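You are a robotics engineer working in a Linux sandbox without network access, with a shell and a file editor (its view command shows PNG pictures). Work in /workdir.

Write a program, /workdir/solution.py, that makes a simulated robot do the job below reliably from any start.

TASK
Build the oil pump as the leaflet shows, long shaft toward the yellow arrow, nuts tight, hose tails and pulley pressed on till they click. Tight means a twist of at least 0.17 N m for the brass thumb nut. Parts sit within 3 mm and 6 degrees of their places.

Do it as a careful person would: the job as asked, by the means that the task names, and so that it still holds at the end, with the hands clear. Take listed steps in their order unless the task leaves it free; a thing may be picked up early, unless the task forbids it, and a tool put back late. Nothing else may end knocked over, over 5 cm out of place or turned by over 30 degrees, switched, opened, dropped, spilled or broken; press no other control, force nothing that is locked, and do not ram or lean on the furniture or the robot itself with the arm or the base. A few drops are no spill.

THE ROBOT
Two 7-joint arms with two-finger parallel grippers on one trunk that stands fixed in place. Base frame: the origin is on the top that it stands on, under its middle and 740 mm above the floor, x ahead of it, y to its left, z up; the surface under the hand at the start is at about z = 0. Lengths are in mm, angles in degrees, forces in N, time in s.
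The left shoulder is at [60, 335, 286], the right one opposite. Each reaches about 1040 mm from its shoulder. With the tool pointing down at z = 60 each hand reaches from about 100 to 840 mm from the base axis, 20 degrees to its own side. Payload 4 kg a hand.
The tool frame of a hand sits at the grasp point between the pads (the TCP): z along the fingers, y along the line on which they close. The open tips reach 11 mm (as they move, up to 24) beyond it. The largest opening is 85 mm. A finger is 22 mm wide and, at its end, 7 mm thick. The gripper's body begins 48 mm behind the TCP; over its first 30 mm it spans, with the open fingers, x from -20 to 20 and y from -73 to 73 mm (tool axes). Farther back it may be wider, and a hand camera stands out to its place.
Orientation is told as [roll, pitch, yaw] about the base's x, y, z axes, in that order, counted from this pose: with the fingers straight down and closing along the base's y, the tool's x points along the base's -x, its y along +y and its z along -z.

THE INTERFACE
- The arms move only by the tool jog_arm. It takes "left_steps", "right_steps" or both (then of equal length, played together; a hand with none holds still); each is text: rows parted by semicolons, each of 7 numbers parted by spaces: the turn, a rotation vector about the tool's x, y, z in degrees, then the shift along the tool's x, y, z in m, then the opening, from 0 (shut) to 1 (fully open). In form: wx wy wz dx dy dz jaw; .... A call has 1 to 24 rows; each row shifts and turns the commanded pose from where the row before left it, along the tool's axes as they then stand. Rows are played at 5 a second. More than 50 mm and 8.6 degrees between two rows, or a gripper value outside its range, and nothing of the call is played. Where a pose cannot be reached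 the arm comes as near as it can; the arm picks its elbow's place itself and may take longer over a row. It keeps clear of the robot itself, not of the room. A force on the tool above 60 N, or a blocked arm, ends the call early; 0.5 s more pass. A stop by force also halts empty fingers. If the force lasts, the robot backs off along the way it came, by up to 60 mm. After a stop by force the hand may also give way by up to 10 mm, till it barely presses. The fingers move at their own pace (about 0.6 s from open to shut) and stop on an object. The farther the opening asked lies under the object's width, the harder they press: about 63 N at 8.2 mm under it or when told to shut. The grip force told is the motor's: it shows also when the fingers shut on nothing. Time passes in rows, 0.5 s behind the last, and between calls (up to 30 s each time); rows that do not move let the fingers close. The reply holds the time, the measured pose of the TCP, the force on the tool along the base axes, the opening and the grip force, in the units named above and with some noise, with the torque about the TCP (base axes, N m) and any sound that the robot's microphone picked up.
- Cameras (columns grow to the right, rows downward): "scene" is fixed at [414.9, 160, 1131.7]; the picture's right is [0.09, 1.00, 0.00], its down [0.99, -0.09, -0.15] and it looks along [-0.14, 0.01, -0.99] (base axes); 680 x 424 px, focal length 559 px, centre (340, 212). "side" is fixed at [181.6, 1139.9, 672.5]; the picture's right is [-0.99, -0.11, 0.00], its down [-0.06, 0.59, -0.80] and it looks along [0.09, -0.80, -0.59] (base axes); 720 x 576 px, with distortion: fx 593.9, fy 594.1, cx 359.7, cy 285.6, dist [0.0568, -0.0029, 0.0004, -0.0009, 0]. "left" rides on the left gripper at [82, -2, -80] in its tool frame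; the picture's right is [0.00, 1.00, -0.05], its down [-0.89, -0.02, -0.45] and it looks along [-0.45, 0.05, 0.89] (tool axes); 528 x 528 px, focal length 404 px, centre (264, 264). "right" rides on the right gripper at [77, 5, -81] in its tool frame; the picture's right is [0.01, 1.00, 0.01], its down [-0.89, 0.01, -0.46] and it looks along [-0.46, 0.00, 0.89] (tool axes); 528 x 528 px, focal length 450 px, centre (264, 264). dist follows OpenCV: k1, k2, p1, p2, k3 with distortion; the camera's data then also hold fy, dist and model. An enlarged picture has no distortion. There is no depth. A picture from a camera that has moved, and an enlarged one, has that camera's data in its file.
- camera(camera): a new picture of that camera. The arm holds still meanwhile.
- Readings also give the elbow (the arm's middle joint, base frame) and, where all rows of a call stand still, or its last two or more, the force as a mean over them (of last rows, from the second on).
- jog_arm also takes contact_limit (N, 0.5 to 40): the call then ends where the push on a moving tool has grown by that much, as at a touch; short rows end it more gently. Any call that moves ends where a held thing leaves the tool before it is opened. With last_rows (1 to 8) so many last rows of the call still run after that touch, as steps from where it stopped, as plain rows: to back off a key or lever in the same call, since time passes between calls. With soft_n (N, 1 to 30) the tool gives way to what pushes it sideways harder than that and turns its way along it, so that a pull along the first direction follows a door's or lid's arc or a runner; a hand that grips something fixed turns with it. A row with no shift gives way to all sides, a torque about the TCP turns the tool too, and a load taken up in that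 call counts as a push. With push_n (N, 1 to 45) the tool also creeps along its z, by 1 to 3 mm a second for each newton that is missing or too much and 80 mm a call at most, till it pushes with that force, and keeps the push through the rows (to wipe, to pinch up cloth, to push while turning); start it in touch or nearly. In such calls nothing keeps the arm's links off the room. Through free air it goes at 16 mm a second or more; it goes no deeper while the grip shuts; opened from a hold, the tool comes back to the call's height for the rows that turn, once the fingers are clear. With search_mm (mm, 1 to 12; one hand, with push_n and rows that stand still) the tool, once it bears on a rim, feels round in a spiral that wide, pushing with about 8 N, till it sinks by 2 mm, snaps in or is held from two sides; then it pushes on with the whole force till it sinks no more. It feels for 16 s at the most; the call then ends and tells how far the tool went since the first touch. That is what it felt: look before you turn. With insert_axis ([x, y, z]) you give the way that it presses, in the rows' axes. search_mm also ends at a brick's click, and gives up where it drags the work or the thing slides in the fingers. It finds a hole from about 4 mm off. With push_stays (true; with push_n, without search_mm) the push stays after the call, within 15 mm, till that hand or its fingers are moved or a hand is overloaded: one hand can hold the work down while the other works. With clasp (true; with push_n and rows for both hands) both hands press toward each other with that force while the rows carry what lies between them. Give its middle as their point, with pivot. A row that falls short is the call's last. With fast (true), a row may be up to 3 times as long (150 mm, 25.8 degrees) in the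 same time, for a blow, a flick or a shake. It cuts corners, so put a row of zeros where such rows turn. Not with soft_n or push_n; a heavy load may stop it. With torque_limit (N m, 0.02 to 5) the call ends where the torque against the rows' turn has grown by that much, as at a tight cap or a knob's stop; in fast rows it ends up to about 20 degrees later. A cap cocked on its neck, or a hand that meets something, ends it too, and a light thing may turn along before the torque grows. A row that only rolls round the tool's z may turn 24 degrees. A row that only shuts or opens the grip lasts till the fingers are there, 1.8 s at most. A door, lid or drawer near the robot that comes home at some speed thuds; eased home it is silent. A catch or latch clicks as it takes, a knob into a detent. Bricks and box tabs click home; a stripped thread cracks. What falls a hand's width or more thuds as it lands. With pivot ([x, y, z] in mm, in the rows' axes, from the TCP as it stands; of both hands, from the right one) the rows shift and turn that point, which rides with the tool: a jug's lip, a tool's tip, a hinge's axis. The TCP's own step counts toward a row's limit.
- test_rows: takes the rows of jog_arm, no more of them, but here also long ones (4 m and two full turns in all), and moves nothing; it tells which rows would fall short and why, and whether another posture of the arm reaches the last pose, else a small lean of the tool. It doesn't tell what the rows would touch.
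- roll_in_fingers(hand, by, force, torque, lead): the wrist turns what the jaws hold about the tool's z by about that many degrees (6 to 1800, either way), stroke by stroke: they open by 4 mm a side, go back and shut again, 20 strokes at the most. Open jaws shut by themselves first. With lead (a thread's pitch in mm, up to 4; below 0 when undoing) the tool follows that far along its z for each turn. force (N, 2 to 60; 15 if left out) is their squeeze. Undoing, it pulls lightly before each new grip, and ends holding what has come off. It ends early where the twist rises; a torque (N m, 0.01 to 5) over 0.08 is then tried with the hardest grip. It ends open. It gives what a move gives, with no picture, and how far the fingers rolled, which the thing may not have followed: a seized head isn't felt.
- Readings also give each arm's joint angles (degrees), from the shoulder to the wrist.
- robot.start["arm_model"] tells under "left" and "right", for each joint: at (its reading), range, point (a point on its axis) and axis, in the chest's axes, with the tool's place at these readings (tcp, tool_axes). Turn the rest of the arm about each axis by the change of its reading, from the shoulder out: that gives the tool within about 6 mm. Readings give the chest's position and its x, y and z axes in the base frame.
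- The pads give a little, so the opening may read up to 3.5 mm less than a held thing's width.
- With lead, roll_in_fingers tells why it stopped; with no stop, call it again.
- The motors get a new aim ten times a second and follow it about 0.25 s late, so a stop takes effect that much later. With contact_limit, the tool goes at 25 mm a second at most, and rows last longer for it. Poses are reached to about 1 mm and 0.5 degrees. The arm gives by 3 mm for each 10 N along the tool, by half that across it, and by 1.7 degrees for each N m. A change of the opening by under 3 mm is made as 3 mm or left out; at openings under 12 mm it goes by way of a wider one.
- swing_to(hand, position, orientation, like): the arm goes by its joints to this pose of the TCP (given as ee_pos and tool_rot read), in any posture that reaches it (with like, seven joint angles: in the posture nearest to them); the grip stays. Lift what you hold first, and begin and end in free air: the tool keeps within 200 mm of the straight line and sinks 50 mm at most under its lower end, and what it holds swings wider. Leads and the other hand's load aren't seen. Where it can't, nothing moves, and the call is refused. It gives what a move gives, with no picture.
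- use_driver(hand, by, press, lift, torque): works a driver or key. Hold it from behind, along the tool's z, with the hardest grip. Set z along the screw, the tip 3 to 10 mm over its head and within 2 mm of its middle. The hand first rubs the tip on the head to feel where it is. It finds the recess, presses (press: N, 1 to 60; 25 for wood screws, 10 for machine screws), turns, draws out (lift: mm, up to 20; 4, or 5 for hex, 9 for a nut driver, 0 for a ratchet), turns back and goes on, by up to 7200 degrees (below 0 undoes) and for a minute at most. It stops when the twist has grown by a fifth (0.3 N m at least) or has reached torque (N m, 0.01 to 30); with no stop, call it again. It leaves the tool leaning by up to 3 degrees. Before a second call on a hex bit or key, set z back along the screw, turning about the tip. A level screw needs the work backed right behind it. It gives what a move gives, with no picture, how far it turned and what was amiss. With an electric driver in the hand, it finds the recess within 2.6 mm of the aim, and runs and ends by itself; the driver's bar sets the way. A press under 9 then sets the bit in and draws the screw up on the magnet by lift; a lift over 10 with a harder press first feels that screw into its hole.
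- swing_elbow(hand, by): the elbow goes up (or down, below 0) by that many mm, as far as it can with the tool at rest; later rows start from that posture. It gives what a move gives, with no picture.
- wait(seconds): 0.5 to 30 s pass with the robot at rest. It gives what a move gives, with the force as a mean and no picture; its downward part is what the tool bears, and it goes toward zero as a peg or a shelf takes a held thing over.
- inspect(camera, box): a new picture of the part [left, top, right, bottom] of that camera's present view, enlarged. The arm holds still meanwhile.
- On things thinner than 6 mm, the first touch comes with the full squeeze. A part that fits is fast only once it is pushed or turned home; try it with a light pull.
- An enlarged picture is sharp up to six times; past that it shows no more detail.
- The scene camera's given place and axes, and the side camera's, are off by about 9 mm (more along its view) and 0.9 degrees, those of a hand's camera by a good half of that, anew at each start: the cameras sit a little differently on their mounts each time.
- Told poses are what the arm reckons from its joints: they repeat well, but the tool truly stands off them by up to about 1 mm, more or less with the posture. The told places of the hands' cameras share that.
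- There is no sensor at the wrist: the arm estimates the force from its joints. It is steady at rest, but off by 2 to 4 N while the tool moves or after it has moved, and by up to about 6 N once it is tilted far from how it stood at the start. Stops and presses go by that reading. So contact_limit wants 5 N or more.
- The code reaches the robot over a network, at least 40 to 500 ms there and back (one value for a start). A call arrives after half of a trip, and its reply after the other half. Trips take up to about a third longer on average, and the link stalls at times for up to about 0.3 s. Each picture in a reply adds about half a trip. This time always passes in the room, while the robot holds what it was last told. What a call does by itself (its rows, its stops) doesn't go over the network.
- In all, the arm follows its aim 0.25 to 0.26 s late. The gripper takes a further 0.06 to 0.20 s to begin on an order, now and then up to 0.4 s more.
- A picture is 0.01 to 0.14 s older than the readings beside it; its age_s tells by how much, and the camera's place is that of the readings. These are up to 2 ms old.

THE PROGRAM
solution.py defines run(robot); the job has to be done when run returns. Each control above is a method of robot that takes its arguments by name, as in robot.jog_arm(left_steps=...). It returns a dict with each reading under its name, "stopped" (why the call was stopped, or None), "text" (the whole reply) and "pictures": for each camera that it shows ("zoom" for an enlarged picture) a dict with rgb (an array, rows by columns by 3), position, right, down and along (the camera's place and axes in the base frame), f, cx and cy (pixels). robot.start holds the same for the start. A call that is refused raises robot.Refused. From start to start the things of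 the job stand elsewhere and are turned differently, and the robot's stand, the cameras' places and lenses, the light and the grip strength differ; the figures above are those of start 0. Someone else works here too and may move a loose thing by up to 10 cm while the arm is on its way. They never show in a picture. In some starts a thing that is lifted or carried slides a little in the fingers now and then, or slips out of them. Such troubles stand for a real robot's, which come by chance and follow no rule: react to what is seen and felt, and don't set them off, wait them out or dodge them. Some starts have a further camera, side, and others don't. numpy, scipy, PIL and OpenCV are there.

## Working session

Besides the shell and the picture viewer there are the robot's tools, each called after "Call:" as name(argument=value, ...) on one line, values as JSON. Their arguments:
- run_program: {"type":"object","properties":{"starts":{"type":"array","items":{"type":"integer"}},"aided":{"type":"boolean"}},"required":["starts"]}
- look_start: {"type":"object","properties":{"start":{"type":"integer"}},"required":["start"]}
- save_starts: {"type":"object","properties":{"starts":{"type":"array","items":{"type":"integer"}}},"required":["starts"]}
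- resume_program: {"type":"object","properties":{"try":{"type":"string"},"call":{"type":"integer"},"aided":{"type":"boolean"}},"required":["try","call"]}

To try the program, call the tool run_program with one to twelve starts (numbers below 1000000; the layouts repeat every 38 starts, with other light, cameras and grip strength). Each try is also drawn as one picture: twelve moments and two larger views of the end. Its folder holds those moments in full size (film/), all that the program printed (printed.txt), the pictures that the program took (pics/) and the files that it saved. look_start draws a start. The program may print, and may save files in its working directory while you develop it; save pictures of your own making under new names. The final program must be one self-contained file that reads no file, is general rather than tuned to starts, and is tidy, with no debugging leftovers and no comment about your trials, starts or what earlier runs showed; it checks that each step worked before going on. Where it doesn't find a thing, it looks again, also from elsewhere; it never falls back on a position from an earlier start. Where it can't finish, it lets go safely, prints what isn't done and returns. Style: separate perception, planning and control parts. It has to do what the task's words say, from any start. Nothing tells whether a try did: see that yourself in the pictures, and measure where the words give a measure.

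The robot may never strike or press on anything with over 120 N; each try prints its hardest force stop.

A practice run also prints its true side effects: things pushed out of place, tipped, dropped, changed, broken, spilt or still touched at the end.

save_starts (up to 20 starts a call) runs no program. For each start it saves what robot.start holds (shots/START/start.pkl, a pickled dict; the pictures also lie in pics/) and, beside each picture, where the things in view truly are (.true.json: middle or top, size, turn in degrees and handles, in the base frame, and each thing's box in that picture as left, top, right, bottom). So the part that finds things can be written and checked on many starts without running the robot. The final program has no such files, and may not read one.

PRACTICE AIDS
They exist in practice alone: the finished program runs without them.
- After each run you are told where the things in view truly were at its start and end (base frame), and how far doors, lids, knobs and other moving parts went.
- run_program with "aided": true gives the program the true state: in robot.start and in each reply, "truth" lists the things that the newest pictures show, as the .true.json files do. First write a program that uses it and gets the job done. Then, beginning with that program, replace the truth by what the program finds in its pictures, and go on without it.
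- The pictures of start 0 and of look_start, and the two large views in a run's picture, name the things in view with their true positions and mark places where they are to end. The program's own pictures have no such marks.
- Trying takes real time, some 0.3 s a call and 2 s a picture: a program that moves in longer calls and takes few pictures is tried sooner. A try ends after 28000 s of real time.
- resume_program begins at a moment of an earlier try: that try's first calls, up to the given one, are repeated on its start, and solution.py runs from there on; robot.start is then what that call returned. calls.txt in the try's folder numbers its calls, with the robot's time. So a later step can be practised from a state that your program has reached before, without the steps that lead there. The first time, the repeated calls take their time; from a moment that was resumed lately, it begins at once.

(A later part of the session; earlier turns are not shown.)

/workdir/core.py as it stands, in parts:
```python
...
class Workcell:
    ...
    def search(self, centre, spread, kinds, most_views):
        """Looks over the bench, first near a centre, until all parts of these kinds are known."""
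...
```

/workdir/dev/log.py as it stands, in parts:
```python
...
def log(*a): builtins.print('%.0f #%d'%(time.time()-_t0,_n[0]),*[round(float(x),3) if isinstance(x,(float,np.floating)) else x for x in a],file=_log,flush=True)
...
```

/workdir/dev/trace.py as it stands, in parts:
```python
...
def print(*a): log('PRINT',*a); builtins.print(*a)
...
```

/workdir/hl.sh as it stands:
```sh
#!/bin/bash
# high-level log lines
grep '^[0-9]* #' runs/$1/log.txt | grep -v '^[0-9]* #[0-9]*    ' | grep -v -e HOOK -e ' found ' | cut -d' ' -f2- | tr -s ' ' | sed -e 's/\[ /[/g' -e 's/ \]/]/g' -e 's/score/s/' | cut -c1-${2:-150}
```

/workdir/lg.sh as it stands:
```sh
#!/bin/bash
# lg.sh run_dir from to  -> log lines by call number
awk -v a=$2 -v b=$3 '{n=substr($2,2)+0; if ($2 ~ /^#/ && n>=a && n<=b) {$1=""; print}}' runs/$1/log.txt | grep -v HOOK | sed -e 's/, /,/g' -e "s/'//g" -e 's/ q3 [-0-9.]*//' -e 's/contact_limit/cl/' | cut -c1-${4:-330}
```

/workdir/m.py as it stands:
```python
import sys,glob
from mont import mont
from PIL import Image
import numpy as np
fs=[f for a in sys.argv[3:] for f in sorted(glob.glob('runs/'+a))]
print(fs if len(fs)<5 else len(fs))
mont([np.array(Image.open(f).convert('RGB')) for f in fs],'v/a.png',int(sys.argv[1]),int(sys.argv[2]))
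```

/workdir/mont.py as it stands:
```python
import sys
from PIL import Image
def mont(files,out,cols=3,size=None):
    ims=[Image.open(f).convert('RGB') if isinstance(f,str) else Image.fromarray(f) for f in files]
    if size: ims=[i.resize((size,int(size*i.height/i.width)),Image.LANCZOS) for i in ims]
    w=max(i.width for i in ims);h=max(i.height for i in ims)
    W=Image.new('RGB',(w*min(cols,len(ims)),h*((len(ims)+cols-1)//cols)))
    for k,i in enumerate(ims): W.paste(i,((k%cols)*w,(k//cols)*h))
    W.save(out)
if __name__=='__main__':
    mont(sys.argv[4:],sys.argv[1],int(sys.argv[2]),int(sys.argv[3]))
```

```bash
cd /workdir; grep -l DRAG runs/*/log.txt; cat dev/stress.py
```

```text
runs/020_start46/log.txt
runs/020_start50/log.txt
runs/024_start54/log.txt
_rng=np.random.default_rng(); _due=[False]; _travel=Arm.travel
def travel(self,route):
    if self.load and _due[0] and gap(self.pose,route.goal)[0]>80:
        _due[0]=False
        path=transit(self.kinematics,self.joints,self.aim,route.goal,route.height,route.tuck)
        k=int(np.clip(_rng.integers(2,9),1,max(1,len(path)-5))); path=[self.aim]+path[:k+2]; rows=[]
        for i,(a,b) in enumerate(itertools.pairwise(path)):
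            s=inverse(a)@b; rows.append(' '.join('%.6f'%x for x in(*turn_vector(s[:3,:3]),*s[:3,3]/1000,0 if i<k else min(1,(self.load.width+22)/85))))
        log('STRESS drop',self.load.body.kind,path[k][:3,3])
        self.call('jog_arm',path,**{self.hand+'_steps':'; '.join(rows)})
        self.grip(min(85,self.load.width+22)); self.grip(0)
    return _travel(self,route)
Arm.travel=travel
_fit0=Assembly.fit
def fit(self,kind,place):
    _due[0]=True
    try: _fit0(self,kind,place)
    except Setback as e:
        print('GAVE UP',kind,e); self.clear_hands(); self.scene.build_in(kind,place,self.scene.seat(kind,place))
Assembly.fit=fit
def print(*a):
    log('PRINT',*a)
    if 'Trying' not in a[0]: builtins.print(*a)
```

```bash
cd /workdir; ./hl.sh 024_start60 170 | sed -n 1,90p
```

```text
#22 calibrated right [300.22 -53.25 32.06] 91.077 0.965 0.863
#47 calibrated left [300.57 -52.93 31.86] 91.138 0.964 0.9
#72 ===== bush (18, 0)
#72 chosen left cost 19.855 direct True open 33.286 width 19.286 tilt 0.0 [449.48 -98.77 6.74]
#74 recognise bush -> bush [-1.19 0.51 -0.01] ang 0.021 tilt 0.0 s 0.823
#78 held False [-0.6 0.31 0.42] [0.02 0.19 -0.02] s 0.872
#78 held False [-0.29 0.01 0.37] [0.02 0.19 -0.01] s 0.872
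#81 held True [-0.06 0.27 -0.07] [0.02 -0.03 -0.03] s 0.943
#83 pump [0.86 0.24 0.] s 0.931
#85 lowered True [17.51 -0.28 -7.07]
#88 pump [-0.08 -0.02 0.02] s 0.929
#88 seated bush [-0. 0. 0.96] [-0.12 -0.04 -0.] s 0.93
#95 felt rise -0.101
#95 ===== bush (-18, 0)
#95 chosen right cost 29.97 direct True open 33.286 width 19.286 tilt 0.0 [299.28 250.06 6.74]
#101 recognise bush -> bush [0.35 -0.85 -0.02] ang 0.028 tilt 0.0 s 0.855
#105 held False [-0.21 -0.39 0.46] [0.17 0.05 -0.06] s 0.85
#105 held False [-0.32 -0.03 0.42] [0.17 0.05 -0.04] s 0.85
#110 held True [-0.05 0.17 -0.04] [0.03 -0.02 0.01] s 0.884
#112 pump [-0.13 0.14 0.03] s 0.736
#117 lowered True [-17.97 -0.14 -6.4]
#120 pump [0.17 -0.02 0.01] s 0.841
#120 seated bush [0.04 -0.01 0.79] [0.09 0.19 -0.02] s 0.88
#127 felt rise 0.625
#127 ===== dowel (52, 0)
#127 chosen right cost 64.601 direct True open 23.643 width 9.643 tilt 30.0 [156.35 -392.43 25.31]
#131 recognise dowel -> dowel [-1.64 1.33 0.01] ang 0.011 tilt 0.0 s 0.762
#135 held False [-0.81 0.05 -0.17] [0.06 -0.22 -1.19] s 0.67
#135 held False [-0.42 -0.09 0.29] [0.07 -0.61 -1.37] s 0.705
#138 held True [-1.53 0.44 1.21] [-0.33 25.05 1.35] s 0.727
#140 held True [0.21 -0.37 0.15] [-0.1 -0. 0.14] s 0.699
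#142 pump [0.09 -0.06 1.23] s 0.728
#151 lowered True [51.37 -0.28 -4.4]
#154 pump [0.2 -0.18 -0.53] s 0.69
#154 seated dowel [-0.01 -0.02 0.36] [0.07 -0.03 0.] s 0.141
#159 pump [-0.16 -0.18 -0.01] s 0.861
#159 seated dowel [-0.02 0.03 11.36] [0.02 -0.01 -0.] s 0.197
#163 felt rise -3.108
#163 PRINT Trying again: the dowel pin did not go home.
#170 chosen left cost 133.584 direct False open 23.643 width 9.643 tilt 0.022 [303.02 -14.02 36.88]
#174 recognise dowel -> dowel [-2.02 -10.81 0.] ang 16.7 tilt 90.057 s 0.337
#179 PRINT Trying again: the dowel pin was not gripped.
#209 chosen right cost 70.263 direct True open 23.643 width 9.643 tilt 30.0 [160.25 -349.24 25.11]
#212 recognise dowel -> dowel [-0.97 0.69 0.01] ang 0.006 tilt 0.0 s 0.857
#216 held False [-0.63 -0.67 -0.16] [0.03 -0.31 -0.8] s 0.639
#216 held False [-0.21 -0.07 0.07] [0.04 -0.55 -0.85] s 0.67
#219 held True [1.33 0.22 -1.21] [-0.09 2.28 2.02] s 0.748
#221 pump [-0.03 0.14 0.35] s 0.58
#228 lowered True [97.14 14.73 -14.21]
#232 pump [0. -0.17 0.11] s 0.674
#232 seated dowel [-0.01 -0.04 12.53] [0.08 -0.01 -0.] s 0.334
#236 felt rise -2.694
#236 PRINT Trying again: the dowel pin did not go home.
#245 chosen left cost 138.97 direct False open 23.643 width 9.643 tilt 0.337 [298.08 -17.72 36.88]
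#249 recognise dowel -> dowel [3.12 -8.14 0.] ang 18.747 tilt 90.52 s 0.272
#253 PRINT Trying again: the dowel pin was not gripped.
#260 chosen left cost 14.092 direct True open 23.643 width 9.643 tilt 0.0 [305.8 -21.83 52.11]
#262 recognise dowel -> dowel [-7.33 1.6 0.] ang 0.0 tilt 0.0 s 0.145
#262 PRINT Trying again: the dowel pin was not where it had been.
#290 chosen right cost 127.348 direct True open 23.643 width 9.643 tilt 30.694 [275.31 80.39 4.86]
#294 recognise dowel -> dowel [0.49 -0.19 -0.] ang 0.347 tilt 90.573 s 0.706
#298 held False [0.08 0.25 0.1] [0.01 -0.28 -1.4] s 0.654
#302 held True [0.02 -0.12 0.01] [-0.01 -0. 0.01] s 0.581
#304 pump [0.24 -0.2 1.41] s 0.709
#319 lowered True [33.38 -9.91 -11.98]
#322 pump [0. 0.02 -0.21] s 0.574
#322 seated dowel [0. -0.02 -0.19] [-0.12 0.01 0.] s 0.478
#326 felt rise -2.694
#326 PRINT Trying again: the dowel pin did not go home.
#356 chosen left cost 134.105 direct False open 23.643 width 9.643 tilt 0.013 [315.85 -33.54 36.88]
#361 recognise dowel -> dowel [-1.3 1.95 0.] ang 0.102 tilt 90.035 s 0.772
#365 held False [-0.41 0.16 0.04] [0.01 0.93 -2.02] s 0.593
#366 put down
#371 held True [-0.54 0.23 -0.56] [0. 0. -0.11] s 0.607
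#376 chosen right cost 84.392 direct True open 23.643 width 9.643 tilt 60.0 [470. 500. 4.86]
#383 recognise dowel -> dowel [0.62 1.15 -0.] ang 2.213 tilt 90.146 s 0.748
#388 PRINT Trying again: the dowel pin was not gripped.
#420 chosen left cost 113.361 direct False open 23.643 width 9.643 tilt 44.998 [478.48 578.41 4.86]
#423 recognise dowel -> dowel [0.71 1.2 0.] ang 0.826 tilt 89.813 s 0.781
#427 held False [0.25 0.35 -0.28] [-0.01 0.02 0.3] s 0.844
#428 put down
#431 held True [-0. 0.3 -0.02] [-0.02 0. -0.02] s 0.797
#436 chosen right cost 15.289 direct True open 23.643 width 9.643 tilt 0.0 [430. -130. 20.29]
#442 recognise dowel -> dowel [-0.22 -0.94 -0.] ang 0.004 tilt 0.001 s 0.848
#446 held False [-0.24 0.04 0.48] [-0.27 0.11 0.02] s 0.677
#446 held False [-0.37 -0.03 0.46] [-0.27 0.1 0.02] s 0.676
#449 held True [-0.14 -0.26 -0.12] [-0.08 0.02 -0.01] s 0.721
#451 pump [-0.04 0.41 -0.02] s 0.717
#462 lowered True [53.01 -0.02 -12.94]
#465 pump [0.05 0.05 -0.03] s 0.744
```

```bash
cd /workdir; ./lg.sh 024_start60 134 154 200; ./lg.sh 024_start60 215 232 200; ./lg.sh 024_start60 297 321 200; python3 m.py 4 400 '024_start60/d13[158]_*' '024_start60/d14[02]_*' '024_start60/d154_dow*'  '024_start60/d21[69]_*' '024_start60/d221_*' '024_start60/d30[24]_*' '024_start60/d322_dow*'
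```

```text
 #134 jog_ r 1 t 248.0 [160.4,-395.2,50.1] [-0.1,-30.0,150.0] F [-0.1,1.3,-0.6] M [-0.12,0.07,-0.06] o 9.5 33.9
 #135 held False [-0.81 0.05 -0.17] [ 0.06 -0.22 -1.19] score 0.67
 #135 held False [-0.42 -0.09 0.29] [ 0.07 -0.61 -1.37] score 0.705
 #136 jog_ r 6 t 250.2 [160.5,-395.6,75.5] [-0.1,-30.0,150.0] F [0.5,1.6,-0.8] M [-0.28,0.17,0.02] o 9.5 33.6
 #137 jog_ r 15 t 253.9 [308.8,-3.4,97.6] [-0.2,-30.1,-179.0] F [-0.3,1.0,-1.3] M [-0.2,0.04,0.04] o 9.5 33.7
 #138 held True [-1.53 0.44 1.21] [-0.33 25.05 1.35] score 0.727
 #139 jog_ r 12 t 257.7 [310.0,-21.4,91.2] [-2.4,-54.9,123.4] F [0.3,-0.1,-0.5] M [0.0,0.22,-0.1] o 9.5 33.9
 #140 held True [ 0.21 -0.37 0.15] [-0.1 -0. 0.14] score 0.699
 #141 jog_ r 3 t 259.7 [309.5,-21.5,78.1] [-2.4,-54.9,122.8] F [-0.1,0.0,-0.7] M [0.09,0.07,-0.17] o 9.5 33.9
 #142 pump [ 0.09 -0.06 1.23] score 0.728
 #143 jog_ r 1 {cl: 10} t 260.7 [309.7,-21.5,74.7] [-2.4,-54.9,122.8] F [-0.2,0.3,-0.8] M [0.04,0.08,-0.04] o 9.5 33.7
 #144 jog_ r 6 {cl: 8} t 262.4 [309.6,-21.9,67.4] [-2.4,-55.0,122.8] F [-0.6,0.4,0.1] M [-0.04,0.06,-0.26] o 9.5 33.4 stopped in row 5 (right hand): the force on the tool changed by as much as was ask
 #145 jog_ r 2 t 263.4 [309.5,-22.1,67.3] [-2.9,-55.3,123.3] F [0.9,1.1,9.0] M [0.11,0.08,-0.27] o 9.5 33.6
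 #146 jog_ r 2 t 264.4 [309.5,-22.4,67.3] [-3.3,-55.8,123.7] F [1.4,1.7,17.8] M [0.28,0.19,-0.29] o 9.5 33.8
 #147 jog_ r 2 t 265.4 [309.5,-22.7,67.1] [-4.0,-56.3,124.2] F [3.7,1.7,27.6] M [0.45,0.21,-0.3] o 9.5 33.5
 #148 jog_ r 2 t 266.5 [309.8,-23.1,66.9] [-4.1,-56.9,124.4] F [2.9,1.8,33.4] M [0.63,0.37,-0.26] o 9.5 33.7
 #149 jog_ r 2 t 267.5 [309.9,-23.4,66.6] [-4.3,-57.3,124.6] F [3.4,0.5,41.8] M [0.78,0.46,-0.25] o 9.5 34.4
 #150 jog_ r 2 t 268.5 [310.1,-23.6,66.4] [-4.2,-57.5,124.7] F [3.5,-2.3,46.9] M [0.78,0.51,-0.23] o 9.5 33.5
 #151 jog_ r 3 t 269.8 [310.2,-23.5,66.2] [-4.0,-57.6,124.8] F [0.1,1.8,-0.5] M [0.02,0.12,-0.15] o 9.5 34.2
 #151 lowered True [51.37 -0.28 -4.4 ]
 #152 jog_ r 1 t 270.8 [310.1,-23.5,66.2] [-4.0,-57.6,124.7] F [0.1,1.2,-0.6] M [-0.06,0.14,-0.07] o 17.9 0.0
 #153 jog_ r 4 t 272.2 [310.6,-24.0,111.5] [-4.0,-57.6,124.7] F [0.9,0.8,-0.3] M [-0.04,0.14,-0.12] o 17.9 0.0
 #154 pump [ 0.2 -0.18 -0.53] score 0.69
 #154 seated dowel [-0.01 -0.02 0.36] [ 0.07 -0.03 0. ] score 0.141
 #215 jog_ r 1 t 415.3 [165.8,-350.3,49.2] [0.0,-29.9,165.2] F [0.3,0.7,-0.4] M [-0.14,0.12,-0.07] o 9.5 33.7
 #216 held False [-0.63 -0.67 -0.16] [ 0.03 -0.31 -0.8 ] score 0.639
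 #216 held False [-0.21 -0.07 0.07] [ 0.04 -0.55 -0.85] score 0.67
 #217 jog_ r 6 t 417.3 [165.5,-350.4,74.0] [0.0,-29.9,165.2] F [0.1,1.0,-0.8] M [-0.19,0.17,-0.05] o 9.5 33.6
 #218 jog_ r 17 t 421.4 [299.8,4.8,96.3] [0.2,-30.0,-89.1] F [1.1,2.5,0.1] M [-0.41,0.05,-0.24] o 9.5 33.8
 #219 held True [ 1.33 0.22 -1.21] [-0.09 2.28 2.02] score 0.748
 #220 jog_ r 3 t 423.4 [299.3,7.1,85.0] [-1.3,-31.6,-86.5] F [-0.9,6.8,3.3] M [-0.13,-0.04,-0.27] o 9.5 33.9
 #221 pump [-0.03 0.14 0.35] score 0.58
 #222 jog_ r 2 {cl: 10} t 424.7 [299.0,9.5,82.0] [-1.3,-31.4,-86.2] F [-1.8,11.8,9.8] M [0.11,0.08,-0.21] o 9.5 34.0
 #223 jog_ r 6 {cl: 8} t 426.2 [297.1,12.4,76.2] [-1.5,-30.9,-86.0] F [0.0,1.2,1.6] M [-0.17,-0.09,-0.17] o 9.5 33.5 stopped in row 5 (right hand): the force on the tool changed by as much as was aske
 #224 jog_ r 24 t 431.6 [296.1,12.1,76.3] [-1.4,-30.8,-86.0] F [-0.1,2.7,6.5] M [-0.3,0.01,-0.22] o 9.5 33.9
 #225 jog_ r 2 t 432.7 [293.4,19.8,76.4] [-1.4,-29.6,-85.6] F [-0.3,2.7,-0.7] M [-0.39,-0.08,-0.11] o 9.5 33.2
 #226 jog_ r 6 {cl: 8} t 434.5 [290.9,27.8,60.9] [-1.3,-28.2,-85.1] F [0.5,2.1,0.1] M [-0.38,-0.06,-0.24] o 9.5 34.0
 #227 jog_ r 2 t 435.5 [287.9,35.6,61.7] [-1.3,-27.1,-84.7] F [0.5,0.4,-0.1] M [0.03,0.0,-0.24] o 9.5 33.4
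 #228 jog_ r 2 t 436.6 [284.9,43.0,62.5] [-1.5,-25.7,-84.1] F [-0.7,1.3,-1.9] M [-0.34,-0.19,-0.14] o 9.5 34.0
 #228 lowered True [ 97.14 14.73 -14.21]
 #229 jog_ r 2 t 437.6 [282.0,51.3,63.4] [-1.4,-24.5,-83.8] F [0.3,1.9,-0.4] M [-0.23,-0.1,-0.19] o 9.5 34.3
 #230 jog_ r 1 t 438.6 [281.8,51.0,63.2] [-1.4,-24.5,-83.8] F [0.1,1.6,0.2] M [-0.22,-0.15,-0.22] o 17.9 0.1
 #231 jog_ r 4 t 440.1 [278.9,57.7,109.3] [-1.6,-23.4,-83.2] F [-0.1,1.1,-1.4] M [-0.31,-0.08,-0.17] o 17.9 0.1
 #232 pump [ 0. -0.17 0.11] score 0.674
 #232 seated dowel [-0.01 -0.04 12.53] [ 0.08 -0.01 -0. ] score 0.334
 #297 jog_ r 1 t 600.7 [275.7,62.8,27.0] [0.2,30.6,-90.1] F [0.9,0.9,0.1] M [-0.11,0.1,-0.06] o 9.5 33.3
 #298 held False [0.08 0.25 0.1 ] [ 0.01 -0.28 -1.4 ] score 0.654
 #299 jog_ r 6 t 602.8 [275.9,62.7,52.2] [0.2,30.6,-90.1] F [0.4,0.9,-0.9] M [-0.12,-0.02,0.02] o 9.5 33.6
 #300 jog_ r 24 t 609.0 [311.2,-21.8,90.9] [2.4,-59.8,119.1] F [0.8,0.6,0.1] M [-0.14,0.03,0.0] o 9.5 33.7
 #301 jog_ r 1 t 610.0 [311.2,-21.7,91.4] [2.3,-59.7,119.2] F [1.1,0.6,0.3] M [-0.14,0.04,0.03] o 9.5 33.7
 #302 held True [ 0.02 -0.12 0.01] [-0.01 -0. 0.01] score 0.581
 #303 jog_ r 3 t 611.9 [309.0,-19.1,79.8] [2.2,-60.5,119.5] F [-1.4,5.1,3.1] M [0.13,0.25,-0.04] o 9.5 33.8
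 #304 pump [ 0.24 -0.2 1.41] score 0.709
 #305 jog_ r 2 {cl: 10} t 613.1 [311.0,-20.8,76.6] [2.3,-59.8,118.8] F [-1.1,6.4,8.6] M [0.13,0.36,-0.03] o 9.5 34.1
 #306 jog_ r 6 {cl: 8} t 614.6 [313.2,-23.1,69.7] [2.5,-59.4,118.6] F [0.9,0.5,0.2] M [-0.13,0.18,-0.03] o 9.5 33.5 stopped in row 4 (right hand): the force on the tool changed by as much as was asked
 #307 jog_ r 24 t 620.0 [312.2,-25.2,69.0] [2.5,-59.0,118.7] F [0.2,0.5,4.9] M [-0.07,0.13,0.05] o 9.5 33.8
 #308 jog_ r 1 t 620.9 [314.4,-27.8,69.1] [2.5,-57.8,118.1] F [0.8,1.5,1.3] M [-0.3,0.1,-0.1] o 9.5 33.8
 #309 jog_ r 5 {cl: 8} t 622.2 [314.9,-28.3,68.7] [2.7,-57.8,117.9] F [1.6,0.8,2.3] M [-0.08,0.06,-0.02] o 9.5 34.0 stopped in row 3 (right hand): the force on the tool changed by as much as was asked
 #310 jog_ r 1 t 623.1 [316.6,-31.1,69.4] [2.6,-56.7,117.4] F [-0.7,0.9,-0.4] M [-0.05,-0.05,-0.2] o 9.5 33.5
 #311 jog_ r 2 t 624.1 [316.3,-32.4,66.9] [2.4,-56.2,117.1] F [-1.6,4.7,3.1] M [0.11,0.08,-0.19] o 9.5 34.0
 #312 jog_ r 2 t 625.1 [316.6,-32.6,65.7] [2.5,-56.3,117.2] F [-1.7,-0.1,9.5] M [0.13,0.09,-0.12] o 9.5 33.2
 #313 jog_ r 2 t 626.2 [316.8,-32.9,65.3] [2.2,-56.9,117.5] F [-0.1,-2.3,19.2] M [0.31,0.35,-0.12] o 9.5 33.0
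 #314 jog_ r 2 t 627.2 [317.3,-34.1,64.4] [1.8,-57.3,117.6] F [1.2,-2.5,24.1] M [0.51,0.38,-0.15] o 9.5 33.4
 #315 jog_ r 2 t 628.3 [319.1,-37.6,61.3] [1.7,-57.3,117.6] F [4.0,-7.8,26.1] M [0.49,0.48,0.09] o 9.5 34.0
 #316 jog_ r 2 t 629.3 [319.2,-37.8,61.0] [1.4,-57.7,117.8] F [4.3,-9.4,34.5] M [0.54,0.51,0.15] o 9.5 33.7
 #317 jog_ r 2 t 630.3 [319.2,-38.4,60.4] [1.0,-58.1,118.1] F [5.6,-8.9,42.3] M [0.71,0.56,0.1] o 9.5 33.8
 #318 jog_ r 2 t 631.3 [319.5,-38.5,60.1] [1.1,-58.3,118.2] F [4.3,-8.8,45.5] M [0.74,0.59,0.14] o 9.5 33.5
 #319 jog_ r 3 t 632.5 [319.2,-38.7,60.4] [0.8,-57.4,118.1] F [-1.1,6.4,-1.0] M [0.06,0.17,-0.05] o 9.5 33.7
 #319 lowered True [ 33.38 -9.91 -11.98]
 #320 jog_ r 1 t 634.5 [319.2,-38.6,60.4] [0.8,-57.4,118.2] F [1.1,1.3,-0.1] M [-0.09,0.1,-0.02] o 17.1 0.1
 #321 jog_ r 4 t 635.9 [320.4,-40.7,105.8] [1.0,-56.1,117.4] F [0.0,1.3,0.1] M [-0.08,-0.01,-0.18] o 17.1 0.1
12
```

View /workdir/v/a.png

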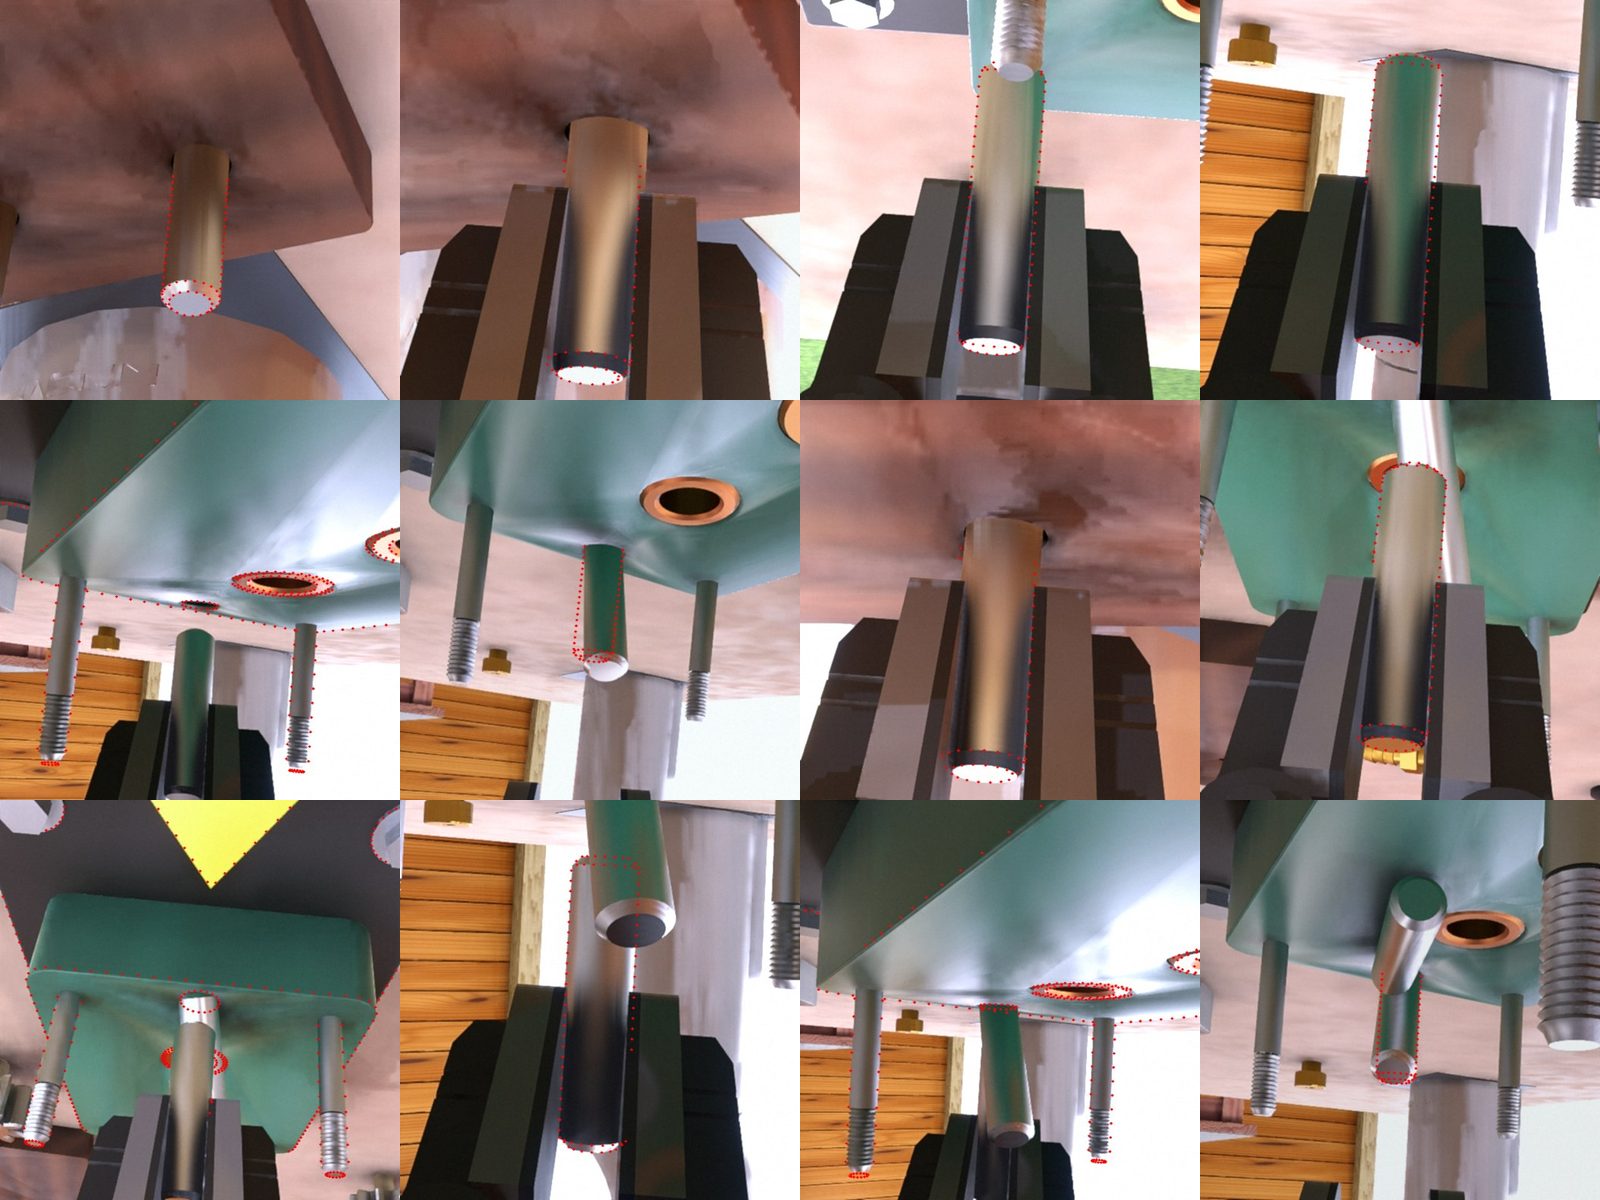

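```bash
cd /workdir; cat > dev/q14.py <<'E'
import glob,re,numpy as np
for f in sorted(glob.glob('/workdir/runs/0[12][0-9]_*/log.txt')):
    if int(f.split('/')[-2][:3])<17: continue
    kind=None;n=0
    for l in open(f):
        m=re.search(r'===== ([a-z ]+) ',l)
        if m: kind=m[1]
        m=re.search(r'#(\d+) held True \[(.*?)\] \[(.*?)\] score ([\d.]+)',l)
        if m:
            a,b=np.array(m[2].split(),float),np.array(m[3].split(),float); n+=1
            if np.linalg.norm(a)>1.7 or np.linalg.norm(b)>2.2: print(f.split('/')[-2],m[1],kind,a,b,m[4])
E
python3 dev/q14.py; grep -h -o 'stopped in row.*' runs/024_*/log.txt | sed -e 's/row [0-9]*/row N/' -e 's/(left hand)\|(right hand)//' -e 's/[0-9.]\+/N/g'| sort | uniq -c | sort -rn | cut -c1-420 | head; ./lg.sh 024_start60 223 223 600;  ./lg.sh 024_start60 306 306 600
```

```text
017_start1 587 nut [ 0.09  0.26 -0.08] [-0.01  2.2   0.09] 0.836
017_start13 190 dowel [-0.91  0.29  1.1 ] [ 0.01  8.13 -0.19] 0.904
017_start4 82 bush [-0.02 -0.49  2.47] [-0.08  0.06  0.04] 0.904
017_start4 211 case [0.45 0.21 0.76] [-0.25 -3.48 -2.59] 0.831
018_start24 158 dowel [ 1.24  0.01 -1.1 ] [-0.19  1.64  1.86] 0.763
018_start34 258 cover [0.16 0.12 1.48] [-0.15  0.36  3.71] 0.468
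018_start36 164 dowel [ 1.84 -0.17 -0.68] [-0.14  0.63  0.01] 0.721
018_start36 683 hose tail [ 2.39 -0.48 -1.4 ] [-0.19  1.31 -0.12] 0.763
018_start4 125 dowel [ 2.58  0.39 -3.09] [-0.05 -0.46  0.14] 0.704
018_start4 237 short gear [0.28 0.24 0.11] [ 1.94 -0.58  3.38] 0.778
018_start4 254 cover [-0.26  0.08  0.09] [-0.22 -0.51  4.75] 0.587
019_start11 562 nut [-0.3  -0.12 -1.72] [-0.   -3.19 -0.57] 0.671
019_start11 589 nut [0.23 0.13 2.  ] [ 0.   -0.81 -0.47] 0.675
019_start18 154 bush [ 1.36 -0.29  3.24] [-0.36  0.37  6.14] 0.893
019_start19 149 dowel [ 1.11 -0.39 -1.11] [ 0.09  1.65 -1.87] 0.824
019_start19 180 dowel [ 1.08  0.09 -2.98] [ 0.   -0.32  0.01] 0.785
019_start2 154 dowel [-0.98  0.32  1.95] [-0.29  1.01  0.08] 0.661
019_start2 185 dowel [0.26 0.2  0.27] [-0.18  1.15  1.91] 0.589
019_start2 466 nut [ 1.15  0.35 -2.01] [-0.06  0.59  0.02] 0.825
019_start3 138 dowel [ 1.58 -0.22 -1.13] [-0.11  0.54 -0.01] 0.631
019_start5 123 dowel [ 1.49  0.64 -1.49] [0.41 0.33 0.01] 0.696
019_start5 273 cover [-0.08 -0.26 -0.19] [ 0.26 -0.2  -3.81] 0.51
020_start44 339 dowel [-1.87 -0.71  1.39] [-0.15 -0.73  0.27] 0.706
020_start46 203 dowel [-2.84  0.45 -2.42] [ 0.32  9.43 -1.42] 0.613
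020_start47 340 long gear [-1.59 -0.06  1.21] [ 0.26 -2.05 -0.53] 0.403
020_start47 462 cover [ 0.26 -0.43  0.42] [-0.03 -0.28 -2.84] 0.555
020_start47 677 nut [ 5.66 -0.56 -1.43] [-0.02  4.1  -0.09] 0.799
020_start47 697 nut [ 0.64  0.24 -2.3 ] [-0.08 -0.15  0.1 ] 0.762
020_start50 565 dowel [-7.06 -1.    2.09] [-0.27 16.01  1.62] 0.595
024_start52 129 dowel [ 2.1  -0.18 -1.88] [ 0.09 -0.18 -0.94] 0.725
024_start52 162 dowel [-2.57 -0.32  3.93] [0.09 1.79 0.98] 0.679
024_start53 103 bush [-1.33 -0.05  1.89] [ 0.   -0.2  -0.18] 0.905
024_start54 78 bush [-0.14 -0.12  2.48] [ 0.14  0.44 -1.28] 0.924
024_start54 250 short gear [ 1.28 -0.24  4.87] [-0.35 -0.3  -0.89] 0.805
024_start55 166 dowel [-1.7   0.18  2.24] [-0.28  1.56  0.07] 0.694
024_start55 200 dowel [-2.06 -0.54  2.47] [-0.21  1.78  0.39] 0.723
024_start55 930 long gear [ 0.37  0.24 -0.32] [ 0.3  -3.95  0.15] 0.707
024_start55 964 cover [-0.13 -0.35  2.41] [-0.54 -0.17 -2.47] 0.522
024_start55 1113 nut [-0.2  -0.07  2.16] [-0.01 -0.32  0.01] 0.856
024_start58 199 dowel [ 1.49 -0.64 -1.5 ] [-0.28  0.57 -0.01] 0.681
024_start59 632 pulley [-0.32 -0.06 -1.83] [ 0.17 -0.05 -0.01] 0.806
024_start60 138 dowel [-1.53  0.44  1.21] [-0.33 25.05  1.35] 0.727
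024_start60 219 dowel [ 1.33  0.22 -1.21] [-0.09  2.28  2.02] 0.748
024_start60 555 long gear [ 0.28 -0.33 -0.1 ] [-0.14 -0.3  -3.91] 0.733
024_start60 582 short gear [ 0.24 -0.    2.15] [-0.36 -0.98  1.67] 0.826
024_start61 257 cover [ 2.38 -0.3  -1.18] [-0.97 -1.21 -3.77] 0.508
024_start61 475 nut [ 1.33  0.28 -0.15] [ 0.02 -4.47 -0.21] 0.831
024_start65 669 hose tail [-1.04  0.25 -3.18] [0.03 0.32 0.41] 0.638
024_start66 160 dowel [ 1.46  0.53 -1.56] [ 0.06 -0.49 -0.59] 0.83
024_start75 147 dowel [1.11 0.4  7.26] [-0.15 -0.4   0.18] 0.919
    206 stopped in row N : the force on the tool changed by as much as was asked; the commanded pose now lies on the row's line, as far along as the tool got 
    146 stopped in row N : the torque grew by the amount asked =M 
      4 stopped in row N : the held thing left the tool =M heard: thud
      2 stopped in row N : the held thing left the tool =M 
 #223 jog_ r 6 {cl: 8} t 426.2 [297.1,12.4,76.2] [-1.5,-30.9,-86.0] F [0.0,1.2,1.6] M [-0.17,-0.09,-0.17] o 9.5 33.5 stopped in row 5 (right hand): the force on the tool changed by as much as was asked; the commanded pose now lies on the rows line,as far along as the tool got
 #306 jog_ r 6 {cl: 8} t 614.6 [313.2,-23.1,69.7] [2.5,-59.4,118.6] F [0.9,0.5,0.2] M [-0.13,0.18,-0.03] o 9.5 33.5 stopped in row 4 (right hand): the force on the tool changed by as much as was asked; the commanded pose now lies on the rows line,as far along as the tool got
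```

```bash
cd /workdir; cat > dev/q15.py <<'E'
import glob,re,numpy as np,collections
H=collections.defaultdict(list)
for f in sorted(glob.glob('/workdir/runs/0[12][0-9]_*/log.txt')):
    if int(f.split('/')[-2][:3])<18: continue
    for l in open(f):
        m=re.search(r'===== ([a-z ]+) ',l)
        if m: kind=m[1]
        m=re.search(r'#(\d+) lowered (\w+) \[(.*?)\]',l)
        if m:
            a=np.array(m[3].split(),float); H[kind].append((round(a[2],1),f.split('/')[-2].replace('_start','/')+'#'+m[1]+('' if m[2]=='True' else 'F')))
for k,v in H.items():
    v.sort(); print(k,len(v),np.percentile([x for x,_ in v],[0,10,50,90]).round(1),' '.join('%.1f:%s'%x for x in v[-8:]))
E
python3 dev/q15.py; cat dev/trace.py | head -70; cat src/25_fit.py
```

```text
bush 56 [-7.7 -7.3 -6.8 -6. ] -6.1:024/52#110 -6.1:024/53#108 -6.0:020/47#104 -5.8:024/64#87 -5.1:018/34#113 -5.0:024/55#150 -4.9:020/50#131 -2.8:019/11#119
dowel 61 [-17.9 -16.4 -14.  -12. ] -12.8:024/64#145 -12.0:024/60#319 -11.6:020/46#379 -10.6:018/4#147 -9.6:020/50#578 -7.9:020/46#215 -4.4:024/60#151 2.0:024/75#144F
case 28 [0.  0.3 0.8 1.3] 1.2:019/5#206 1.2:024/54#215 1.2:024/59#200 1.2:024/61#199 1.3:019/19#220 1.3:019/25#200 1.3:024/53#186 1.4:018/36#222
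long gear 27 [-14.4 -12.9 -12.1 -11.6] -11.8:019/5#223 -11.8:020/46#463 -11.8:024/54#231 -11.8:024/75#245 -11.7:019/11#219 -11.5:018/36#247 -11.5:024/60#562 -11.5:024/66#214
short gear 27 [-13.6 -13.2 -12.4 -11.9] -12.1:024/66#230 -12.0:019/11#240 -12.0:024/54#254 -12.0:024/58#282 -11.9:018/36#268 -11.9:019/25#234 -11.6:019/2#284 -11.6:024/60#586
cover 26 [19.5 20.5 21.  21.4] 21.2:024/65#307 21.3:019/25#251 21.3:020/50#1029 21.3:024/53#245 21.4:020/44#607 21.4:024/59#253 21.5:024/54#278 21.6:018/36#297
nut 102 [35.7 36.8 37.6 38.4] 38.4:019/5#441 38.4:024/64#436 38.4:024/75#522 38.5:019/5#528 38.5:024/65#549 38.5:024/75#634 38.6:019/3#457 38.7:024/60#783
hose tail 49 [10.1 17.7 22.  22.9] 22.4:018/34#710 22.4:024/58#610 22.9:019/19#600 23.0:024/59#574 23.2:020/44#1251 23.6:020/50#1605 24.0:019/19#557 24.7:020/46#1849
pulley 24 [55.  58.2 61.  62. ] 61.3:024/58#675 61.6:018/34#736 61.6:019/3#728 61.8:024/52#656 62.0:020/44#1293 62.0:020/47#1043 62.3:024/65#730 62.4:020/50#1648
def pack(v): return dict(rgb=cv2.imencode('.png',v.rgb)[1],f=v.f,centre=v.centre,told=v.told,pose=v.pose,usable=np.packbits(v.usable))
def pb(b): return (b.kind,b.pose,b.scale,b.score)
def keep(tag,v,**k): pickle.dump(dict(view=pack(v),**k),open('k%03d_%s.pkl'%(_n[0],tag.replace(' ','')),'wb'))
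JOB=[None]
def hook(owner,name,before=None,after=None):
    g=owner if isinstance(owner,dict) else None; f=g[name] if g else getattr(owner,name)
    def w(*a,**k):
        t=time.time()
        try: before and before(*a,**k)
        except Exception: log('HOOK',traceback.format_exc())
        r=f(*a,**k)
        try: after and after(r,*a,**k)
        except Exception: log('HOOK',traceback.format_exc())
        return r
    if g: g[name]=w
    else: setattr(owner,name,w)
G=globals()
def rel(a,b): d=inverse(a)@b; return d[:3,3],turn_vector(d[:3,:3])
def st(): s=JOB[0].scene; return dict(pump=pb(s.pump),loose=[pb(b) for b in s.loose],fitted=dict(s.fitted),upset=set(s.upset))
def _rec(r,b,v,o): log('recognise',b.kind,'->',r.kind,r.middle-b.middle,'ang',gap(r.pose,b.pose)[1],'tilt',angle_between(r.axis,Z),'score',r.score); snap(b.kind+'_loose',v,[r],o); keep('loose',v,b=pb(b),r=pb(r),**st())
hook(G,'recognise',after=_rec)
def _held(r,b,v,o,tool,slid):
    log('held',slid,(r.middle-b.middle)@tool[:3,:3],turn_vector(r.pose[:3,:3]@b.pose[:3,:3].T)@tool[:3,:3],'score',r.score); snap(b.kind+'_held',v,[r],o); keep('held',v,b=pb(b),r=pb(r),tool=tool,**st())
hook(G,'measure_held',after=_held)
def _pump(r,p,v,o): log('pump',p.local(r.pose[:3,3]),'score',r.score); snap('pump',v,[r],o)
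hook(G,'measure_pump',after=_pump)
def _seat(r,b,v,o): log('seated',b.kind,*rel(b.pose,r.pose),'score',r.score); snap(b.kind+'_seat',v,[r],o); keep('seat',v,b=pb(b),r=pb(r),**st())
hook(G,'measure_seated',after=_seat)
hook(Finder,'update',before=lambda f:keep('watch',f.view,height=f.scene.relief.height.astype(np.int16),**st()),after=lambda r,f:(log('found',[(b.kind[:2],*b.middle[:2].round().astype(int).tolist()) for b in f.scene.loose]),snap('watch',f.view,f.scene.loose)))
hook(Workcell,'calibrate',after=lambda r,c,a,s:log('calibrated',a.hand,c.scene.pump.pose[:3,3],heading(c.scene.pump.pose[:,0]),c.scene.pump.scale,c.scene.pump.score))
def _fit(j,kind,place):
    log('=====',kind,place)
    arms={h:{k:v for k,v in vars(a).items() if k not in('robot','kinematics','lens','load')} for h,a in j.arms.items()}
    pickle.dump(dict(arms=arms,last=j.last_used.hand,height=j.scene.relief.height.astype(np.int16),bench=j.scene.relief.bench,n=_n[0],**st()),open('s%03d_%s.pkl'%(_n[0],kind.replace(' ','')),'wb'))
hook(Assembly,'fit',before=_fit)
hook(Handling,'choose',after=lambda r,j,k,p:log('chosen',r[1].arm.hand,'cost',r[1].cost,'direct',r[1].direct,'open',r[1].opening,'width',r[1].width,'tilt',angle_between(r[1].tool[:3,2],-Z),r[0].middle))
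hook(Assembly,'lower_in',after=lambda r,j,a,*_:log('lowered',r,j.scene.pump.local(a.held().pose[:3,3])))
hook(Assembly,'press_on',after=lambda r,*_:log('felt rise',r))
hook(Handling,'drag_free',before=lambda *_:log('DRAG'))
hook(Handling,'put_down',before=lambda *_:log('put down'))
def print(*a): log('PRINT',*a); builtins.print(*a)
def run(robot):
    try:
        pickle.dump(robot.start,open('start.pkl','wb'))
        robot=Spy(robot); job=JOB[0]=Assembly(robot)
        try: job.build(); print('The oil pump is built.')
        except (Setback,robot.Refused) as e: print('Stopped:',e,len(job.unfinished()))
        job.clear_hands()
    except Exception: log(traceback.format_exc()); builtins.print('CRASH')
def visible_edges(body, view, others=()):
    """The body's edge samples, in its own frame, that this view should show."""
    rows = body.shape.outline(body.local(view.eye))
    points = body.world(rows[:, :3])
    across = np.linalg.norm(np.cross(rows[:, 3:] @ body.pose[:3, :3].T, unit(points - view.eye)), axis=1)
    seen = view.shows(view.project(points), 2) & (across > 0.3)
    sight = unit(body.middle - view.eye)
    for other in others:
        offset = other.middle - view.eye
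        if seen.any() and np.linalg.norm(np.cross(offset, sight)) < other.reach + body.reach:
            seen[seen] = ~other.hides(points[seen], view.eye)
    return rows[seen]


def edge_pixels(body, view, rows):
    """Pixels and unit normals of edge samples."""
    pixels = view.project(body.world(rows[:, :3]))
    along = unit(view.project(body.world(rows[:, :3] + 0.2 * rows[:, 3:])) - pixels)
    return pixels, along[:, ::-1] * (1, -1)


def edges_across(view, pixels, normals, reach):
    """Offsets and strengths of the four clearest picture edges on each normal, within `reach` pixels."""
    step = 1.0 if reach < 16 else 2.0
    count = int(reach / step) + 2
    offsets = np.arange(-count, count + 1) * step
    lines = pixels[:, None] + offsets[:, None] * normals[:, None]
    sideways = 1.5 * step * normals[:, None, ::-1] * (1, -1)
    image = view.smooth(0.8 * step)
    left, middle, right = (sample(image, lines + k * sideways) for k in (-1, 0, 1))
    profile = (left + middle + right) / 3
    slope = np.linalg.norm(profile[:, 2:] - profile[:, :-2], axis=-1) / 2
    before, here, after = slope[:, :-2], slope[:, 1:-1], slope[:, 2:]
    askew = np.linalg.norm(right - left, axis=-1)[:, 2:-2] / 3
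    strength = np.where((here >= before) & (here > after), np.maximum(here - 1.2 * askew, 0), 0)
    place = offsets[2:-2] + step * 0.5 * (after - before) / np.maximum(2 * here - before - after, 1e-6)
    order = np.argsort(-strength, axis=1)[:, :4]
    strength = np.take_along_axis(strength, order, 1)
    return np.where(strength > 0, np.take_along_axis(place, order, 1), 1e3), strength


def clarity(strength):
    """How much an edge of this strength counts, from 0 to 1."""
    return strength ** 2 / (strength ** 2 + 3.5 ** 2)


def edge_support(body, view, others=(), tolerance=0.3):
    """The share of the body's expected edges that the picture has, and how many were expected."""
    rows = visible_edges(body, view, others)
    if len(rows) < 6:
        return 0.0, len(rows)
    slack = max(1.0, tolerance * view.pixels_per_mm(body.middle))
    offsets, strength = edges_across(view, *edge_pixels(body, view, rows), 2 * slack)
    return float((clarity(strength) * np.exp(-0.5 * (offsets / slack) ** 4)).max(1).mean()), len(rows)


def fit_edges(arrange, spread, reaches, others=(), begin=None):
    """Finds the parameters at which model edges lie on picture edges.

    `arrange(parameters)` gives (body, view) pairs, `spread` is each parameter's expected
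    size, and `reaches` are the search distances in mm of the successive rounds.
    """
    spread = np.asarray(spread, float)
    values = np.zeros(len(spread)) if begin is None else np.array(begin, float)
    for reach in reaches:
        matches = []
        for body, view in arrange(values):
            rows = visible_edges(body, view, others)
            if len(rows) < 6:
                matches.append(None)
                continue
            pixels, normals = edge_pixels(body, view, rows)
            density = view.pixels_per_mm(body.middle)
            span = max(2.0, reach * density)
            offsets, strength = edges_across(view, pixels, normals, span)
            merit = clarity(strength) * np.sqrt(strength / (strength[:, :1] + 1e-6))
            matches.append((rows[:, :3], pixels, normals / span, offsets / span, merit))
        found = [m for m in matches if m]
        if not found:
            break

        def travel(trial):
            return np.concatenate([((view.project(body.world(m[0])) - m[1]) * m[2]).sum(1)
                                   for (body, view), m in zip(arrange(trial), matches) if m])

        jacobian = np.column_stack([travel(values + step) / 0.01 for step in np.diag(0.01 * spread)])
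        offsets, merit = (np.vstack([m[k] for m in found]) for k in (3, 4))
        change = np.zeros(len(spread))
        for width in (0.7, 0.55, 0.45, 0.35, 0.3, 0.25):
            weights = merit / (1 + ((offsets - (jacobian @ change)[:, None]) / width) ** 2) ** 2
            pick = weights.argmax(1)[:, None]
            weight = np.take_along_axis(weights, pick, 1)[:, 0] / (2 * width) ** 2
            target = np.take_along_axis(offsets, pick, 1)[:, 0]
            change = np.linalg.solve(jacobian.T * weight @ jacobian + np.eye(len(spread)),
                                     jacobian.T @ (weight * target) - values / spread)
        values = values + change * spread
    return values


class EdgeField:
    """Edge strength by direction in a window of a view, for sliding outlines over it."""
    DIRECTIONS = 8

    def __init__(self, view, point, radius, density):
        self.view = view
        native = view.pixels_per_mm(point)
        self.zoom = min(1.5, density / native)
        self.density = native * self.zoom
        half = int(radius * self.density) + 4
        self.origin = view.project(point) - half / self.zoom
        window = np.stack(np.meshgrid(*[np.arange(2 * half + 1)] * 2), -1) / self.zoom + self.origin
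        image = sample(view.smooth(max(0.6, round(0.6 / self.zoom, 1))), window)
        gx, gy = (cv2.Sobel(image, cv2.CV_32F, *order, scale=1 / 8) for order in ((1, 0), (0, 1)))
        xx, yy, xy = (gx * gx).sum(-1), (gy * gy).sum(-1), (gx * gy).sum(-1)
        strength = np.sqrt(np.hypot(xx - yy, 2 * xy))
        crisp = clarity(1.3 * np.maximum(strength - 0.8 * cv2.GaussianBlur(strength, (0, 0), 2.0), 0))
        crisp *= view.shows(window)
        doubled = np.arctan2(2 * xy, xx - yy)
        layers = []
        for k in range(self.DIRECTIONS):
            aligned = crisp * np.maximum(np.cos(doubled - 2 * np.pi * k / self.DIRECTIONS), 0) ** 2
            layers.append(cv2.GaussianBlur(aligned.astype(np.float32), (0, 0), 0.6))
        self.layers = np.array(layers)

    def slide(self, body, distance, others=(), most=140):
        """The body moved, at its height, to where its outline suits the picture best."""
        rows = visible_edges(body, self.view, others)
        if len(rows) < 10:
            return Body(body.kind, body.pose, body.scale, 0.0, body.shape)
        pixels, normals = edge_pixels(body, self.view, rows[::1 + len(rows) // most])
        cells = np.rint((pixels - self.origin) * self.zoom).astype(int)
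        bins = np.rint(np.arctan2(normals[:, 1], normals[:, 0]) / np.pi * self.DIRECTIONS).astype(int)
        span, size = int(distance * self.density) + 1, self.layers.shape[1]
        total = np.zeros((2 * span + 1, 2 * span + 1), np.float32)
        for (u, v), k in zip(cells.tolist(), (bins % self.DIRECTIONS).tolist()):
            if span <= u < size - span and span <= v < size - span:
                total += self.layers[k, v - span:v + span + 1, u - span:u + span + 1]
        shift = (np.array(cv2.minMaxLoc(total)[3]) - span) / self.zoom
        anchor = body.world(rows[:, :3].mean(0))
        moved = self.view.at_height(self.view.project(anchor) + shift, anchor[2])
        return Body(body.kind, shifted(body.pose, moved - anchor), body.scale, total.max() / len(cells), body.shape)
```

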